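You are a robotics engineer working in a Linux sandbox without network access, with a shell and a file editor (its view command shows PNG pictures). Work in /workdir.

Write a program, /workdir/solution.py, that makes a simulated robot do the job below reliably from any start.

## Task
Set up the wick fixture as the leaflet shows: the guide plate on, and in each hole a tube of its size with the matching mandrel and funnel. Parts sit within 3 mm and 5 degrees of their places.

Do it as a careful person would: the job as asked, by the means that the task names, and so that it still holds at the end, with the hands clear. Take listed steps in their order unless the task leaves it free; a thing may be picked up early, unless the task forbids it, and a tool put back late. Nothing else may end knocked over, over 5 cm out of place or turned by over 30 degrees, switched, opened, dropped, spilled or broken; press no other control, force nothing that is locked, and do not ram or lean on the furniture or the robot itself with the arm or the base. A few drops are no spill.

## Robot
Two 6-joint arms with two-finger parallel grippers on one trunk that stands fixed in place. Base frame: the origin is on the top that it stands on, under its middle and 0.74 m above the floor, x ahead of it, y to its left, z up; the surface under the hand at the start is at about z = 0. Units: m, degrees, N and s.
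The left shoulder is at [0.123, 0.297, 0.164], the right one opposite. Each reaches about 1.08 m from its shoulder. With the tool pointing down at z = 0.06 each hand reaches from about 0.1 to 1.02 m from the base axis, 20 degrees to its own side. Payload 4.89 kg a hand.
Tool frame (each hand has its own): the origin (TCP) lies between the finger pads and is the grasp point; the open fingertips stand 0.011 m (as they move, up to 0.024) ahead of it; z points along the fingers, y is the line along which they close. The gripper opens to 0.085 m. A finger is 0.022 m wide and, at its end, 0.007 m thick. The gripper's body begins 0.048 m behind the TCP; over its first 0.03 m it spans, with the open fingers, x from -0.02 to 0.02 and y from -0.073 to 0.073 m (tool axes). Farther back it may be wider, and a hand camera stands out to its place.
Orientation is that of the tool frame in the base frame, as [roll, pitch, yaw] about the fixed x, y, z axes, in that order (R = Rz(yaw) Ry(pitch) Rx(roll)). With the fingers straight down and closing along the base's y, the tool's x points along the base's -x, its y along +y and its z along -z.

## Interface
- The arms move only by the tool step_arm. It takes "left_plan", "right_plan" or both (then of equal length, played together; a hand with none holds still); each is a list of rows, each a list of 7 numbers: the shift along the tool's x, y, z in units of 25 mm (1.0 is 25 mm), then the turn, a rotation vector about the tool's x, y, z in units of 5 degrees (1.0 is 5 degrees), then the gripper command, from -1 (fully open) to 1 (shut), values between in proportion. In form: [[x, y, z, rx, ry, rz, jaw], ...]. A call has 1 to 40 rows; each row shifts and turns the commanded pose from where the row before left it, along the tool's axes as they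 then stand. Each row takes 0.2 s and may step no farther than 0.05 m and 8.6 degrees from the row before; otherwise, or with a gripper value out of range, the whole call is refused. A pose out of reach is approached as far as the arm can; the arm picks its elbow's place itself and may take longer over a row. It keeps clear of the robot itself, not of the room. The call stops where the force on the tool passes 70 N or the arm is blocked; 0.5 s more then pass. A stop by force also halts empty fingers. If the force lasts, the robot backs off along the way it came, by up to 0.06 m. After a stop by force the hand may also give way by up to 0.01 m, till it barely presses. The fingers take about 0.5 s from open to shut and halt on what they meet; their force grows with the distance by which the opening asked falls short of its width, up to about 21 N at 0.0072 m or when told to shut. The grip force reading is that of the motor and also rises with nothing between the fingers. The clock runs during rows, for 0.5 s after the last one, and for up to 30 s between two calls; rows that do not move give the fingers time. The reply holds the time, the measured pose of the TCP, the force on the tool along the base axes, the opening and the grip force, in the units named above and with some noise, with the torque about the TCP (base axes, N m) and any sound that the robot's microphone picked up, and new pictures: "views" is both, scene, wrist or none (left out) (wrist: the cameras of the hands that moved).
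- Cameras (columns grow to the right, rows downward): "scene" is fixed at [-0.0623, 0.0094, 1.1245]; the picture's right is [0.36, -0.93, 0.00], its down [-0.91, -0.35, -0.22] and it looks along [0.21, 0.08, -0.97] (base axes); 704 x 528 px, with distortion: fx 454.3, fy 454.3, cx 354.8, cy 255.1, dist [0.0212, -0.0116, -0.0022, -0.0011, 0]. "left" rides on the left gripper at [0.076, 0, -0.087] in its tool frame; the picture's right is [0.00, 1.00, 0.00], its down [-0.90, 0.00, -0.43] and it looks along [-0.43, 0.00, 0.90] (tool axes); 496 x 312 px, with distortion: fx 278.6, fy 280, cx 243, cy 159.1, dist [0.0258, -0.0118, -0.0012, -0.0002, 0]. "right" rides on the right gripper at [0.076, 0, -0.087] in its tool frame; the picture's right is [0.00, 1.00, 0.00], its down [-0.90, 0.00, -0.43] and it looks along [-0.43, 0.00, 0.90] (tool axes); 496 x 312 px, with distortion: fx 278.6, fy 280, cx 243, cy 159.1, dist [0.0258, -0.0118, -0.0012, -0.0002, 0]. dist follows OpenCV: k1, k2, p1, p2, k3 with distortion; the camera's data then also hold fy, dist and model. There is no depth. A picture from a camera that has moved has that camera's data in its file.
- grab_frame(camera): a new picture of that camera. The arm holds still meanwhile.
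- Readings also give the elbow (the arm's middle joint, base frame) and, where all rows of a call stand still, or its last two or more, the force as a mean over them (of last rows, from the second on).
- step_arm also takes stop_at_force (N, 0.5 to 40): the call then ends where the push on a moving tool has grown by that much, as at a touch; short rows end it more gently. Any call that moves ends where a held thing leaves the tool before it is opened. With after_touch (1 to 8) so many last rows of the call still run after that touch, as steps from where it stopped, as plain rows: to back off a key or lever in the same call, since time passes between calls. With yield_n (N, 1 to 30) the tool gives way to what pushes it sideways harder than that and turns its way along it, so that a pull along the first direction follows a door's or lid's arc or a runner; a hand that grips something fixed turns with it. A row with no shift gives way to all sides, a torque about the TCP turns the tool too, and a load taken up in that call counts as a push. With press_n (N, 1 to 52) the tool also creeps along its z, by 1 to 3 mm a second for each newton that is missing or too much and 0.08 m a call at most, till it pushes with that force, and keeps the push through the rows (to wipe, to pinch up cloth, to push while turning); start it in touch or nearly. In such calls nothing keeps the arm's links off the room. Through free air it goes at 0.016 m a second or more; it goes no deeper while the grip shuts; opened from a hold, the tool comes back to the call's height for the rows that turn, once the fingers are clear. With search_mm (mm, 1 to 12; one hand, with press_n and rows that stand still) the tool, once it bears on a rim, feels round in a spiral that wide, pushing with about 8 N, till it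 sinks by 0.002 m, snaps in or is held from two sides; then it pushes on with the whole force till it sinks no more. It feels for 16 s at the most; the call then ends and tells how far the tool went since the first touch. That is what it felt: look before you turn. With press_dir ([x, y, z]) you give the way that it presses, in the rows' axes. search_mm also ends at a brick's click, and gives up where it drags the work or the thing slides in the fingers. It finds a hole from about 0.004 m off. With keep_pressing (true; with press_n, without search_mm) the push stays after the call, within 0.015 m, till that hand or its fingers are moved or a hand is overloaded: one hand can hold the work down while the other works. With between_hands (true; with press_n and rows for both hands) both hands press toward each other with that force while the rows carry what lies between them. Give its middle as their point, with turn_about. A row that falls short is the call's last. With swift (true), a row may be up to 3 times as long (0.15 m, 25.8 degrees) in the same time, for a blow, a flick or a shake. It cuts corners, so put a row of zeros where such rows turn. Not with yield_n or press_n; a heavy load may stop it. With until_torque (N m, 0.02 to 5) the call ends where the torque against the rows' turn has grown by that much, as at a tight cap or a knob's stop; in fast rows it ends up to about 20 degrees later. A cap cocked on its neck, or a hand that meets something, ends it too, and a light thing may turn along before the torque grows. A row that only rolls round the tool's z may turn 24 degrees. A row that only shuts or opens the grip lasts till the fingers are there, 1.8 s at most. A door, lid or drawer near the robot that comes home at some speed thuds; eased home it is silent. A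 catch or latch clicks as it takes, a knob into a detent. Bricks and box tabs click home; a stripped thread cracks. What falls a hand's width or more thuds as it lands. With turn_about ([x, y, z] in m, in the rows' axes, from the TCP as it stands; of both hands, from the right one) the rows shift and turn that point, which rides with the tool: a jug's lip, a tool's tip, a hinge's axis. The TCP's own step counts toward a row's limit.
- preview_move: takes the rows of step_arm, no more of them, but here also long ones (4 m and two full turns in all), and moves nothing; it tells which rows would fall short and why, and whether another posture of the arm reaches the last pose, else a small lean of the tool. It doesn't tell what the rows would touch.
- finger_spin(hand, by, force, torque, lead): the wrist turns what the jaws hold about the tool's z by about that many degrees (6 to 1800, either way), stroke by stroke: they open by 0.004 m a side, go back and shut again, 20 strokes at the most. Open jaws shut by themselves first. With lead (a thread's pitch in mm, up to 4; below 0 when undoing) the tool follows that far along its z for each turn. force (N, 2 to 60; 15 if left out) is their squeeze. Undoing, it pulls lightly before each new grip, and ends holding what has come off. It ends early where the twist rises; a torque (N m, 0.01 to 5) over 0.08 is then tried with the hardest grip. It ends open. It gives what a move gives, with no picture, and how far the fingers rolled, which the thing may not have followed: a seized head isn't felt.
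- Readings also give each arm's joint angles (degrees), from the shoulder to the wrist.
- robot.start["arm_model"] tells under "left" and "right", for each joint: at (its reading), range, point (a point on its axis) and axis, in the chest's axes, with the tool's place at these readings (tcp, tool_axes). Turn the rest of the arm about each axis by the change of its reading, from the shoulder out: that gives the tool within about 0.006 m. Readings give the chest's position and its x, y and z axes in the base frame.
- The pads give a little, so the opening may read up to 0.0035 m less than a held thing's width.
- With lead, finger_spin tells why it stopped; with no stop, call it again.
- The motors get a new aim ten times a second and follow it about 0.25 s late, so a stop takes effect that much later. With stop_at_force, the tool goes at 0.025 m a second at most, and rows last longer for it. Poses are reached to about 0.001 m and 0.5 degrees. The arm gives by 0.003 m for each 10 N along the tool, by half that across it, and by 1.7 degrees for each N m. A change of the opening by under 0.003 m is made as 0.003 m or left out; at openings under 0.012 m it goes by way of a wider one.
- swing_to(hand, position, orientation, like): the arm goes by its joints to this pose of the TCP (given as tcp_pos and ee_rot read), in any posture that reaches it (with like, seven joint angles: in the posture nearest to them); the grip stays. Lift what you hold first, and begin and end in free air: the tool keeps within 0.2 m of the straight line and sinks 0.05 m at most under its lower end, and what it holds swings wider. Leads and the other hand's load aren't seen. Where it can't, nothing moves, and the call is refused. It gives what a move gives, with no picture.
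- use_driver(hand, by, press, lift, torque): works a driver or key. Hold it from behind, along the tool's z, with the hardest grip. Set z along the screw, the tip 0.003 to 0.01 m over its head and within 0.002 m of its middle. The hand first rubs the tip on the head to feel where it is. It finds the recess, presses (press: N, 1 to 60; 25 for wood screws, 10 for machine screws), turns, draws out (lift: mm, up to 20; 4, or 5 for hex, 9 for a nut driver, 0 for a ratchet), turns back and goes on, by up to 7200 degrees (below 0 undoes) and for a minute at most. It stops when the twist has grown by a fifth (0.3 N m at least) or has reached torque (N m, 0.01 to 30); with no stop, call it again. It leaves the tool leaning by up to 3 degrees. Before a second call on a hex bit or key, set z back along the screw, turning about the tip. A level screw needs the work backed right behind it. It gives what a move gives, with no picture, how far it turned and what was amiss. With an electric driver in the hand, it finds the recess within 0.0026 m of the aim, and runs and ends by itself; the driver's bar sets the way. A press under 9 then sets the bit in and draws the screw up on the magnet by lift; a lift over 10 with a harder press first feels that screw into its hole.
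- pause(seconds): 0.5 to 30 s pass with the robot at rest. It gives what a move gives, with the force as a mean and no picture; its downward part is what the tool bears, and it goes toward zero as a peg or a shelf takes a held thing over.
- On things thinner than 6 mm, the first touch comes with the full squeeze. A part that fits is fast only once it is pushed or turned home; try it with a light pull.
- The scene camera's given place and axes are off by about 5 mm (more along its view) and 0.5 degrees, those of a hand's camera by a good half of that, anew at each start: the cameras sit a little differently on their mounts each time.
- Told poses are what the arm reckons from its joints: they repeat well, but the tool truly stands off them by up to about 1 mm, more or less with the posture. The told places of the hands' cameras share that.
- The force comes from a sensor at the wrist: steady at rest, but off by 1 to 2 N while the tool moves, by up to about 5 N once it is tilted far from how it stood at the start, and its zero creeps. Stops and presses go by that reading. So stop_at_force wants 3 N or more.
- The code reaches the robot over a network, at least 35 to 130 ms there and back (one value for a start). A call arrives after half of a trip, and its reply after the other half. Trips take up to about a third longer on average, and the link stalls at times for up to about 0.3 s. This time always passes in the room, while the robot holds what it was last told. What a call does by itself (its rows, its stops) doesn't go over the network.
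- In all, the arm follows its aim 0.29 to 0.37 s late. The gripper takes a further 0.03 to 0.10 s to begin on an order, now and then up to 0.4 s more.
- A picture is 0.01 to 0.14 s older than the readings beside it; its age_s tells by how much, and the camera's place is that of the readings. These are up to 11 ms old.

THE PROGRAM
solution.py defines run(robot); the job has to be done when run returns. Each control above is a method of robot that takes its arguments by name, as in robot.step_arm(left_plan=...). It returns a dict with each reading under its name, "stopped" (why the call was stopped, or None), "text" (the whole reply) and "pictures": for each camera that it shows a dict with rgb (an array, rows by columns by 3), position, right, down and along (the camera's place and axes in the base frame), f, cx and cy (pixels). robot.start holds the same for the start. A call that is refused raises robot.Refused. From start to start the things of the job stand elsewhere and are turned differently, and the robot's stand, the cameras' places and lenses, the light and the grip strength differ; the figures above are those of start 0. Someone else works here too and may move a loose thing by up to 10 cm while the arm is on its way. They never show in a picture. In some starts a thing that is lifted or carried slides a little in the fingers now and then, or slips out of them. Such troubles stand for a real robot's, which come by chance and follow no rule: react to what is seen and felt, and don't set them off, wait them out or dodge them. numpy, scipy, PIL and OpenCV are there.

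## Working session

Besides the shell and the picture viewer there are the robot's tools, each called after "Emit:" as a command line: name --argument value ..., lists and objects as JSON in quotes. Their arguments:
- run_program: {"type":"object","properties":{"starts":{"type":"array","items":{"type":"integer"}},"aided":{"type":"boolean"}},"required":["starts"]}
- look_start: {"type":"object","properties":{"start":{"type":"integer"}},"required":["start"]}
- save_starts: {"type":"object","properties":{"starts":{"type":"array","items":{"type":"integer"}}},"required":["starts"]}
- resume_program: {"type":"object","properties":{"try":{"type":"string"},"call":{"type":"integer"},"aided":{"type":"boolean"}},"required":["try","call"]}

Start 0 reads:
time_s: 0.0
left_tcp_pos: [0.4281, 0.4579, 0.327]
left_ee_rot: [-180.0, 0.0, -180.0]
left_wrist_force: [0.0, 0.0, 0.0]
left_wrist_torque: [0.0, 0.0, 0.0]
left_gripper_width: 0.0852
left_finger_force: 0.0
left_joint angles: [-27.2, -20.3, 0.0, 109.3, 89.0, 90.0, -27.2]
left_elbow: [-0.0679, 0.3468, 0.5629]
right_tcp_pos: [0.3864, 0.0424, 0.339]
right_ee_rot: [-180.0, 0.0, 180.0]
right_wrist_force: [0.0, 0.0, 0.0]
right_wrist_torque: [0.0, 0.0, 0.0]
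right_gripper_width: 0.0852
right_finger_force: 0.1
right_joint angles: [41.1, 7.8, 0.0, 82.8, 90.6, 90.0, 41.1]
right_elbow: [0.0989, -0.3771, 0.585]
chest position: [-0.0, 0.0002, 0.164]
chest axes: [[1.0, -0.0002, 0.0], [0.0002, 1.0, 0.0], [0.0, 0.0, 1.0]]
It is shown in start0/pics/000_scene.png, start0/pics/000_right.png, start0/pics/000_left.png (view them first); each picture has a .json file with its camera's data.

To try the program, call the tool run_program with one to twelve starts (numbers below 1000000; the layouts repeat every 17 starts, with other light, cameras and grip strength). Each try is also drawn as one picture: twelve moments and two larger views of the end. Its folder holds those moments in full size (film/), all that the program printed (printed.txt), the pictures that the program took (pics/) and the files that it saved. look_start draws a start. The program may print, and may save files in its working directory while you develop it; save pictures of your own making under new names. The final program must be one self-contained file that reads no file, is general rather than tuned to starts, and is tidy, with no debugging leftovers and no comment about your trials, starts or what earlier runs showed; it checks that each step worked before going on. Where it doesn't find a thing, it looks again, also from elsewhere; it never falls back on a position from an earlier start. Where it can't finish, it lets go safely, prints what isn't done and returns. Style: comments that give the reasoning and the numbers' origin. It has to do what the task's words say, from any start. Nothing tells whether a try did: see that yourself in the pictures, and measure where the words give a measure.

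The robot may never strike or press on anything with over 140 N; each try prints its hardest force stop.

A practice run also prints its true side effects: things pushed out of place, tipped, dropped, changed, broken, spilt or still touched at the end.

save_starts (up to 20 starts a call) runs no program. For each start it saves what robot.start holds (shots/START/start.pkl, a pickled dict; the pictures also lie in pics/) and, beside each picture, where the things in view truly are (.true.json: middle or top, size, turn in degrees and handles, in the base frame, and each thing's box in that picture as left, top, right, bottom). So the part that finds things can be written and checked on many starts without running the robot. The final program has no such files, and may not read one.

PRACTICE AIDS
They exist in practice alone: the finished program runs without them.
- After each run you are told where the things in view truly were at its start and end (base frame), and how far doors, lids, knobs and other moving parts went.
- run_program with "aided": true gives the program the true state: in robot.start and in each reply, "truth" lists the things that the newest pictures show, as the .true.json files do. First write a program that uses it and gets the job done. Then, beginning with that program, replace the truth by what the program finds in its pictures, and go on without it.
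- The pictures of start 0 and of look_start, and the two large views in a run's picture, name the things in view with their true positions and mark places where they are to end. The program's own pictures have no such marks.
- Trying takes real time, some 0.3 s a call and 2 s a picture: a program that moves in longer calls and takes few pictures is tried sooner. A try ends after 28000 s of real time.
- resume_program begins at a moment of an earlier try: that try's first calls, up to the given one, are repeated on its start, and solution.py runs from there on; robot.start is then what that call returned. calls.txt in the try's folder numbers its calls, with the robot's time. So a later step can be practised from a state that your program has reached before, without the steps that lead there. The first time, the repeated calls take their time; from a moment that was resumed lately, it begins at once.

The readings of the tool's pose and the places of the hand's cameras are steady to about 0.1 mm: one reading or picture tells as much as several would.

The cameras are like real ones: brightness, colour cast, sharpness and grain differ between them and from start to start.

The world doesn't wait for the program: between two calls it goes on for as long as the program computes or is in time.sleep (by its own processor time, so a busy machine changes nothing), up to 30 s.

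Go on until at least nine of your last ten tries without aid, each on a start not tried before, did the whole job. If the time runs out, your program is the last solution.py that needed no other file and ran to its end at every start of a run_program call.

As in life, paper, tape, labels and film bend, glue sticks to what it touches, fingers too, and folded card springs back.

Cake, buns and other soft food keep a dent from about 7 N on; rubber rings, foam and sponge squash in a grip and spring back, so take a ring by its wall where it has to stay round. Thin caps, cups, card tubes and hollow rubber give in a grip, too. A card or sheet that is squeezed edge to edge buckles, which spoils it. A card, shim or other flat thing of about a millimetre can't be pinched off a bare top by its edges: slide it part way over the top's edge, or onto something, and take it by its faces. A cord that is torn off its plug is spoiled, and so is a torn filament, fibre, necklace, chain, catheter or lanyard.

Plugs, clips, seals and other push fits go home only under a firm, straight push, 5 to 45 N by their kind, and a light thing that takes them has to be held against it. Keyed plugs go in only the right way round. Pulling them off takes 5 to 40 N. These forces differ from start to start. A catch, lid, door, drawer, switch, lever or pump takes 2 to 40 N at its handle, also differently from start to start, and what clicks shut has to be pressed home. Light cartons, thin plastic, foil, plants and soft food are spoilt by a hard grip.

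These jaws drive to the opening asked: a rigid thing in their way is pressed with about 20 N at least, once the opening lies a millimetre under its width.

```bash
cd /workdir; ls -laR . | head -50; cat start0/pics/*.json
```

```text
.:
total 16
drwxr-xr-x  4 agent agent 4096 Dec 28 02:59 .
drwxr-xr-x 22 root  root  4096 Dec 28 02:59 ..
drwxr-xr-x  2 agent agent 4096 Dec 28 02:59 pics
drwxr-xr-x  3 agent agent 4096 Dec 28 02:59 start0

./pics:
total 8
drwxr-xr-x 2 agent agent 4096 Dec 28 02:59 .
drwxr-xr-x 4 agent agent 4096 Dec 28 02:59 ..

./start0:
total 12
drwxr-xr-x 3 agent agent 4096 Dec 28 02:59 .
drwxr-xr-x 4 agent agent 4096 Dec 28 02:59 ..
drwxr-xr-x 2 agent agent 4096 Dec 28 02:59 pics

./start0/pics:
total 1000
drwxr-xr-x 2 agent agent   4096 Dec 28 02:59 .
drwxr-xr-x 3 agent agent   4096 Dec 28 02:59 ..
-rw-r--r-- 1 agent agent    273 Jan  1  1970 000_left.json
-rw-r--r-- 1 agent agent 217224 Jan  1  1970 000_left.png
-rw-r--r-- 1 agent agent    275 Jan  1  1970 000_right.json
-rw-r--r-- 1 agent agent 205889 Jan  1  1970 000_right.png
-rw-r--r-- 1 agent agent    279 Jan  1  1970 000_scene.json
-rw-r--r-- 1 agent agent 570630 Jan  1  1970 000_scene.png
{"position": [0.3512, 0.458, 0.4147], "right": [0.0002, 1.0, -0.0], "down": [0.9026, -0.0002, 0.4305], "along": [0.4305, -0.0001, -0.9026], "f": 278.6, "cx": 243.0, "cy": 159.1, "fy": 280.0, "dist": [0.0258, -0.0118, -0.0012, -0.0002, 0], "model": "radial", "age_s": 0.113}{"position": [0.3096, 0.0418, 0.4265], "right": [0.0011, 1.0, 0.0008], "down": [0.9023, -0.0013, 0.4312], "along": [0.4312, 0.0003, -0.9023], "f": 278.6, "cx": 243.0, "cy": 159.1, "fy": 280.0, "dist": [0.0258, -0.0118, -0.0012, -0.0002, 0], "model": "radial", "age_s": 0.119}{"position": [-0.0623, 0.0094, 1.1245], "right": [0.3608, -0.9326, 0.0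], "down": [-0.9091, -0.3517, -0.2234], "along": [0.2083, 0.0806, -0.9747], "f": 454.3, "cx": 354.8, "cy": 255.1, "fy": 454.3, "dist": [0.0212, -0.0116, -0.0022, -0.0011, 0], "model": "radial", "age_s": 0.122}
```

View /workdir/start0/pics/000_scene.png

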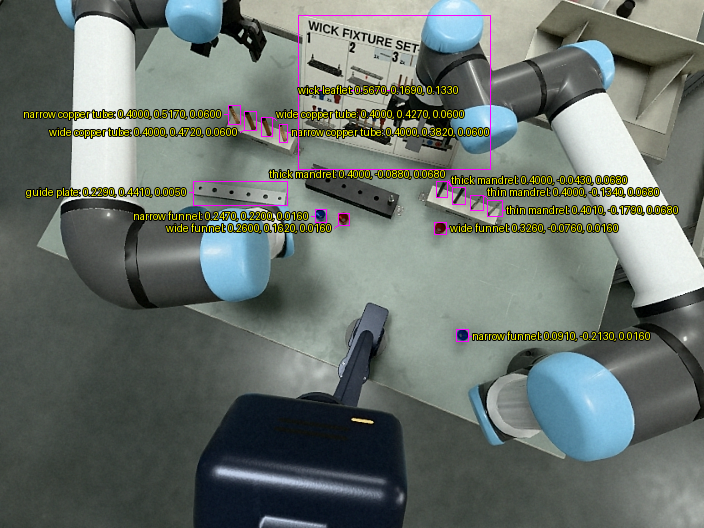

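View /workdir/start0/pics/000_right.png

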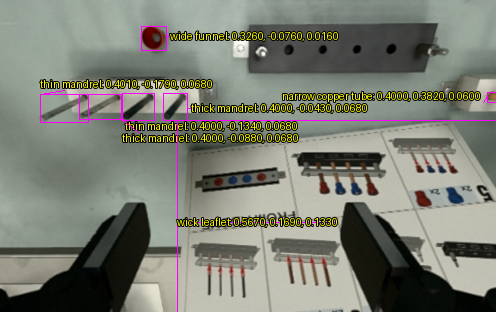

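View /workdir/start0/pics/000_left.png

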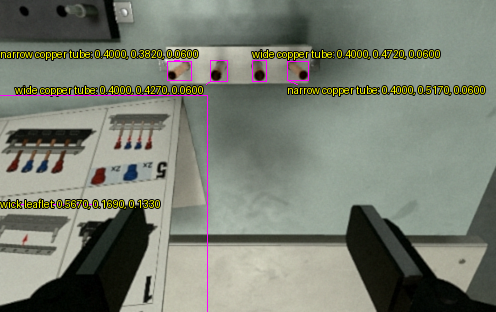

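Emit:
save_starts --starts '[0,1,2,3,4,5,6,7,8,9,10,11,12,13,14,15,16]'

```text
shots/0: start.pkl, pics/000_scene.true.json, pics/000_right.true.json, pics/000_left.true.json
shots/1: start.pkl, pics/000_scene.true.json, pics/000_right.true.json, pics/000_left.true.json
shots/2: start.pkl, pics/000_scene.true.json, pics/000_right.true.json, pics/000_left.true.json
shots/3: start.pkl, pics/000_scene.true.json, pics/000_right.true.json, pics/000_left.true.json
shots/4: start.pkl, pics/000_scene.true.json, pics/000_right.true.json, pics/000_left.true.json
shots/5: start.pkl, pics/000_scene.true.json, pics/000_right.true.json, pics/000_left.true.json
shots/6: start.pkl, pics/000_scene.true.json, pics/000_right.true.json, pics/000_left.true.json
shots/7: start.pkl, pics/000_scene.true.json, pics/000_right.true.json, pics/000_left.true.json
shots/8: start.pkl, pics/000_scene.true.json, pics/000_right.true.json, pics/000_left.true.json
shots/9: start.pkl, pics/000_scene.true.json, pics/000_right.true.json, pics/000_left.true.json
shots/10: start.pkl, pics/000_scene.true.json, pics/000_right.true.json, pics/000_left.true.json
shots/11: start.pkl, pics/000_scene.true.json, pics/000_right.true.json, pics/000_left.true.json
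shots/12: start.pkl, pics/000_scene.true.json, pics/000_right.true.json, pics/000_left.true.json
shots/13: start.pkl, pics/000_scene.true.json, pics/000_right.true.json, pics/000_left.true.json
shots/14: start.pkl, pics/000_scene.true.json, pics/000_right.true.json, pics/000_left.true.json
shots/15: start.pkl, pics/000_scene.true.json, pics/000_right.true.json, pics/000_left.true.json
shots/16: start.pkl, pics/000_scene.true.json, pics/000_right.true.json, pics/000_left.true.json
```

```bash
cd /workdir; ls -R shots | head -40; nproc; free -g; python3 -c "import cv2, scipy, numpy; print(cv2.__version__, scipy.__version__, numpy.__version__)"; pip list 2>/dev/null | head -50
```

```text
shots:
0
1
10
11
12
13
14
15
16
2
3
4
5
6
7
8
9

shots/0:
pics
start.pkl

shots/0/pics:
000_left.json
000_left.png
000_left.true.json
000_right.json
000_right.png
000_right.true.json
000_scene.json
000_scene.png
000_scene.true.json

shots/1:
pics
start.pkl

shots/1/pics:
000_left.json
2
               total        used        free      shared  buff/cache   available
Mem:               3           0           3           0           0           3
Swap:              0           0           0
4.12.0 1.16.1 2.3.5
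```

```bash
cd /workdir; cat shots/0/pics/000_scene.true.json; echo; python3 -c "
import pickle
d=pickle.load(open('shots/0/start.pkl','rb'))
for k,v in d.items():
    if k=='pictures':
        for c,p in v.items(): print(c,{a:(b if a!='rgb' else b.shape) for a,b in p.items()})
    else: print(k,':',v)
"; python3 --version
```

```text
{"time_s": 0.0, "things": [{"name": "guide plate", "centre": [0.229, 0.441, 0.005], "size": [0.24, 0.036, 0.01], "yaw": 104.0, "tilt": 0, "foot_top_z": [0.0, 0.01], "box": [193, 181, 287, 205]}, {"name": "wide copper tube", "centre": [0.4, 0.472, 0.06], "size": [0.012, 0.012, 0.11], "yaw": -90.0, "tilt": 0, "foot_top_z": [0.005, 0.115], "box": [244, 111, 256, 130]}, {"name": "thick mandrel", "centre": [0.4, -0.043, 0.068], "size": [0.009, 0.009, 0.125], "yaw": -90.0, "tilt": 0, "foot_top_z": [0.005, 0.13], "box": [436, 181, 447, 197]}, {"name": "wide funnel", "centre": [0.26, 0.162, 0.016], "size": [0.028, 0.027, 0.032], "yaw": 50.0, "tilt": 0, "foot_top_z": [0.0, 0.032], "box": [338, 213, 349, 225]}, {"name": "narrow copper tube", "centre": [0.4, 0.517, 0.06], "size": [0.01, 0.01, 0.11], "yaw": -90.0, "tilt": 0, "foot_top_z": [0.005, 0.115], "box": [228, 105, 240, 124]}, {"name": "thin mandrel", "centre": [0.4, -0.134, 0.068], "size": [0.007, 0.007, 0.125], "yaw": -90.0, "tilt": 1, "foot_top_z": [0.005, 0.13], "box": [470, 195, 483, 210]}, {"name": "narrow funnel", "centre": [0.247, 0.22, 0.016], "size": [0.028, 0.027, 0.032], "yaw": 139.0, "tilt": 0, "foot_top_z": [0.0, 0.032], "box": [315, 209, 326, 222]}, {"name": "narrow copper tube", "centre": [0.4, 0.382, 0.06], "size": [0.01, 0.01, 0.11], "yaw": -90.0, "tilt": 0, "foot_top_z": [0.005, 0.115], "box": [279, 124, 287, 142]}, {"name": "thin mandrel", "centre": [0.401, -0.179, 0.068],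 "size": [0.007, 0.007, 0.125], "yaw": -90.0, "tilt": 2, "foot_top_z": [0.005, 0.13], "box": [487, 200, 502, 216]}, {"name": "narrow funnel", "centre": [0.091, -0.213, 0.016], "size": [0.028, 0.027, 0.032], "yaw": 26.0, "tilt": 0, "foot_top_z": [0.0, 0.032], "box": [456, 329, 468, 341]}, {"name": "wide copper tube", "centre": [0.4, 0.427, 0.06], "size": [0.012, 0.012, 0.11], "yaw": -90.0, "tilt": 0, "foot_top_z": [0.005, 0.115], "box": [261, 117, 272, 136]}, {"name": "thick mandrel", "centre": [0.4, -0.088, 0.068], "size": [0.009, 0.009, 0.125], "yaw": -90.0, "tilt": 0, "foot_top_z": [0.005, 0.13], "box": [452, 187, 465, 204]}, {"name": "wide funnel", "centre": [0.326, -0.076, 0.016], "size": [0.028, 0.027, 0.032], "yaw": 112.0, "tilt": 0, "foot_top_z": [0.0, 0.032], "box": [434, 222, 446, 234]}, {"name": "wick leaflet", "centre": [0.567, 0.169, 0.133], "size": [0.42, 0.193, 0.265], "yaw": -83.0, "tilt": 0, "foot_top_z": [0.0, 0.265], "box": [298, 15, 490, 169]}]}
stopped : None
text : time_s: 0.0
left_tcp_pos: [0.4281, 0.4579, 0.327]
left_ee_rot: [-180.0, 0.0, -180.0]
left_wrist_force: [0.0, 0.0, 0.0]
left_wrist_torque: [0.0, 0.0, 0.0]
left_gripper_width: 0.0852
left_finger_force: 0.0
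left_joint angles: [-27.2, -20.3, 0.0, 109.3, 89.0, 90.0, -27.2]
left_elbow: [-0.0679, 0.3468, 0.5629]
right_tcp_pos: [0.3864, 0.0424, 0.339]
right_ee_rot: [-180.0, 0.0, 180.0]
right_wrist_force: [0.0, 0.0, 0.0]
right_wrist_torque: [0.0, 0.0, 0.0]
right_gripper_width: 0.0852
right_finger_force: 0.1
right_joint angles: [41.1, 7.8, 0.0, 82.8, 90.6, 90.0, 41.1]
right_elbow: [0.0989, -0.3771, 0.585]
chest position: [-0.0, 0.0002, 0.164]
chest axes: [[1.0, -0.0002, 0.0], [0.0002, 1.0, 0.0], [0.0, 0.0, 1.0]]
time_s : 0.0
left_tcp_pos : [0.4281, 0.4579, 0.327]
left_ee_rot : [-180.0, 0.0, -180.0]
left_wrist_force : [0.0, 0.0, 0.0]
left_wrist_torque : [0.0, 0.0, 0.0]
left_gripper_width : 0.0852
left_finger_force : 0.0
left_joint angles : [-27.2, -20.3, 0.0, 109.3, 89.0, 90.0, -27.2]
left_elbow : [-0.0679, 0.3468, 0.5629]
right_tcp_pos : [0.3864, 0.0424, 0.339]
right_ee_rot : [-180.0, 0.0, 180.0]
right_wrist_force : [0.0, 0.0, 0.0]
right_wrist_torque : [0.0, 0.0, 0.0]
right_gripper_width : 0.0852
right_finger_force : 0.1
right_joint angles : [41.1, 7.8, 0.0, 82.8, 90.6, 90.0, 41.1]
right_elbow : [0.0989, -0.3771, 0.585]
chest position : [-0.0, 0.0002, 0.164]
chest axes : [[1.0, -0.0002, 0.0], [0.0002, 1.0, 0.0], [0.0, 0.0, 1.0]]
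scene {'position': array([-0.0623,  0.0094,  1.1245]), 'right': array([ 0.3608, -0.9326,  0.    ]), 'down': array([-0.9091, -0.3517, -0.2234]), 'along': array([ 0.2083,  0.0806, -0.9747]), 'f': 454.3, 'cx': 354.8, 'cy': 255.1, 'fy': 454.3, 'dist': array([ 0.0212, -0.0116, -0.0022, -0.0011,  0.    ]), 'model': 'radial', 'age_s': 0.122, 'rgb': (528, 704, 3)}
right {'position': array([0.3096, 0.0418, 0.4265]), 'right': array([1.1e-03, 1.0e+00, 8.0e-04]), 'down': array([ 0.9023, -0.0013,  0.4312]), 'along': array([ 4.312e-01,  3.000e-04, -9.023e-01]), 'f': 278.6, 'cx': 243.0, 'cy': 159.1, 'fy': 280.0, 'dist': array([ 0.0258, -0.0118, -0.0012, -0.0002,  0.    ]), 'model': 'radial', 'age_s': 0.119, 'rgb': (312, 496, 3)}
left {'position': array([0.3512, 0.458 , 0.4147]), 'right': array([ 2.e-04,  1.e+00, -0.e+00]), 'down': array([ 9.026e-01, -2.000e-04,  4.305e-01]), 'along': array([ 4.305e-01, -1.000e-04, -9.026e-01]), 'f': 278.6, 'cx': 243.0, 'cy': 159.1, 'fy': 280.0, 'dist': array([ 0.0258, -0.0118, -0.0012, -0.0002,  0.    ]), 'model': 'radial', 'age_s': 0.113, 'rgb': (312, 496, 3)}
arm_model : {'left': {'at': [-27.17, -20.26, 0.0, 109.32, 89.03, 89.98, -27.15], 'range': [[-170.0, 170.0], [-95.0, 112.0], [0.0, 0.0], [2.0, 164.0], [-66.0, 273.0], [-170.0, 170.0], [-175.0, 175.0]], 'point': [[0.06, 0.42, 0.0], [0.123, 0.2972, 0.0], [0.123, 0.2972, 0.0], [-0.0677, 0.3466, 0.3987], [0.281, 0.5256, 0.4052], [0.339, 0.4126, 0.4052], [0.4279, 0.4582, 0.3051]], 'axis': [[0.0, 0.0, -1.0], [-0.4566, 0.8897, 0.0], [0.0, 0.0, 0.0], [-0.4566, 0.8897, 0.0], [0.4566, -0.8897, 0.0], [0.8897, 0.4566, -0.0005], [0.0003, 0.0005, 1.0]], 'slides': [False, False, False, False, False, False, False], 'tcp': [0.4279, 0.4581, 0.1631], 'tool_axes': [[-1.0, -0.0004, 0.0003], [-0.0004, 1.0, -0.0005], [-0.0003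, -0.0005, -1.0]]}, 'right': {'at': [41.09, 7.81, 0.0, 82.76, 90.62, 89.99, 41.12], 'range': [[-170.0, 170.0], [-95.0, 112.0], [0.0, 0.0], [2.0, 164.0], [-66.0, 273.0], [-170.0, 170.0], [-175.0, 175.0]], 'point': [[0.06, -0.42, 0.0], [-0.0307, -0.316, 0.0], [-0.0307, -0.316, 0.0], [0.0989, -0.3768, 0.4211], [0.3943, -0.1192, 0.4172], [0.3109, -0.0234, 0.4172], [0.3863, 0.0424, 0.3173]], 'axis': [[0.0, 0.0, 1.0], [-0.6572, 0.7537, 0.0], [0.0, 0.0, 0.0], [-0.6572, 0.7537, 0.0], [0.6572, -0.7537, 0.0], [-0.7537, -0.6572, -0.001], [0.0006, 0.0007, -1.0]], 'slides': [False, False, False, False, False, False, False], 'tcp': [0.3864, 0.0425, 0.1753], 'tool_axes': [[-1.0, 0.0005, -0.0006], [0.0005, 1.0, 0.0007], [0.0006, 0.0007, -1.0]]}}
Python 3.13.15
```

```bash
cd /workdir; mkdir -p tmp; python3 -c "
import cv2, numpy as np
ims=[cv2.imread(f'shots/{i}/pics/000_scene.png') for i in range(17)]
for k in range(0,17,6):
    s=ims[k:k+6]
    while len(s)<6: s.append(np.zeros_like(ims[0]))
    cv2.imwrite(f'tmp/m{k}.png',np.vstack([np.hstack(s[:3]),np.hstack(s[3:])]))
"
```

```text
(no output)
```

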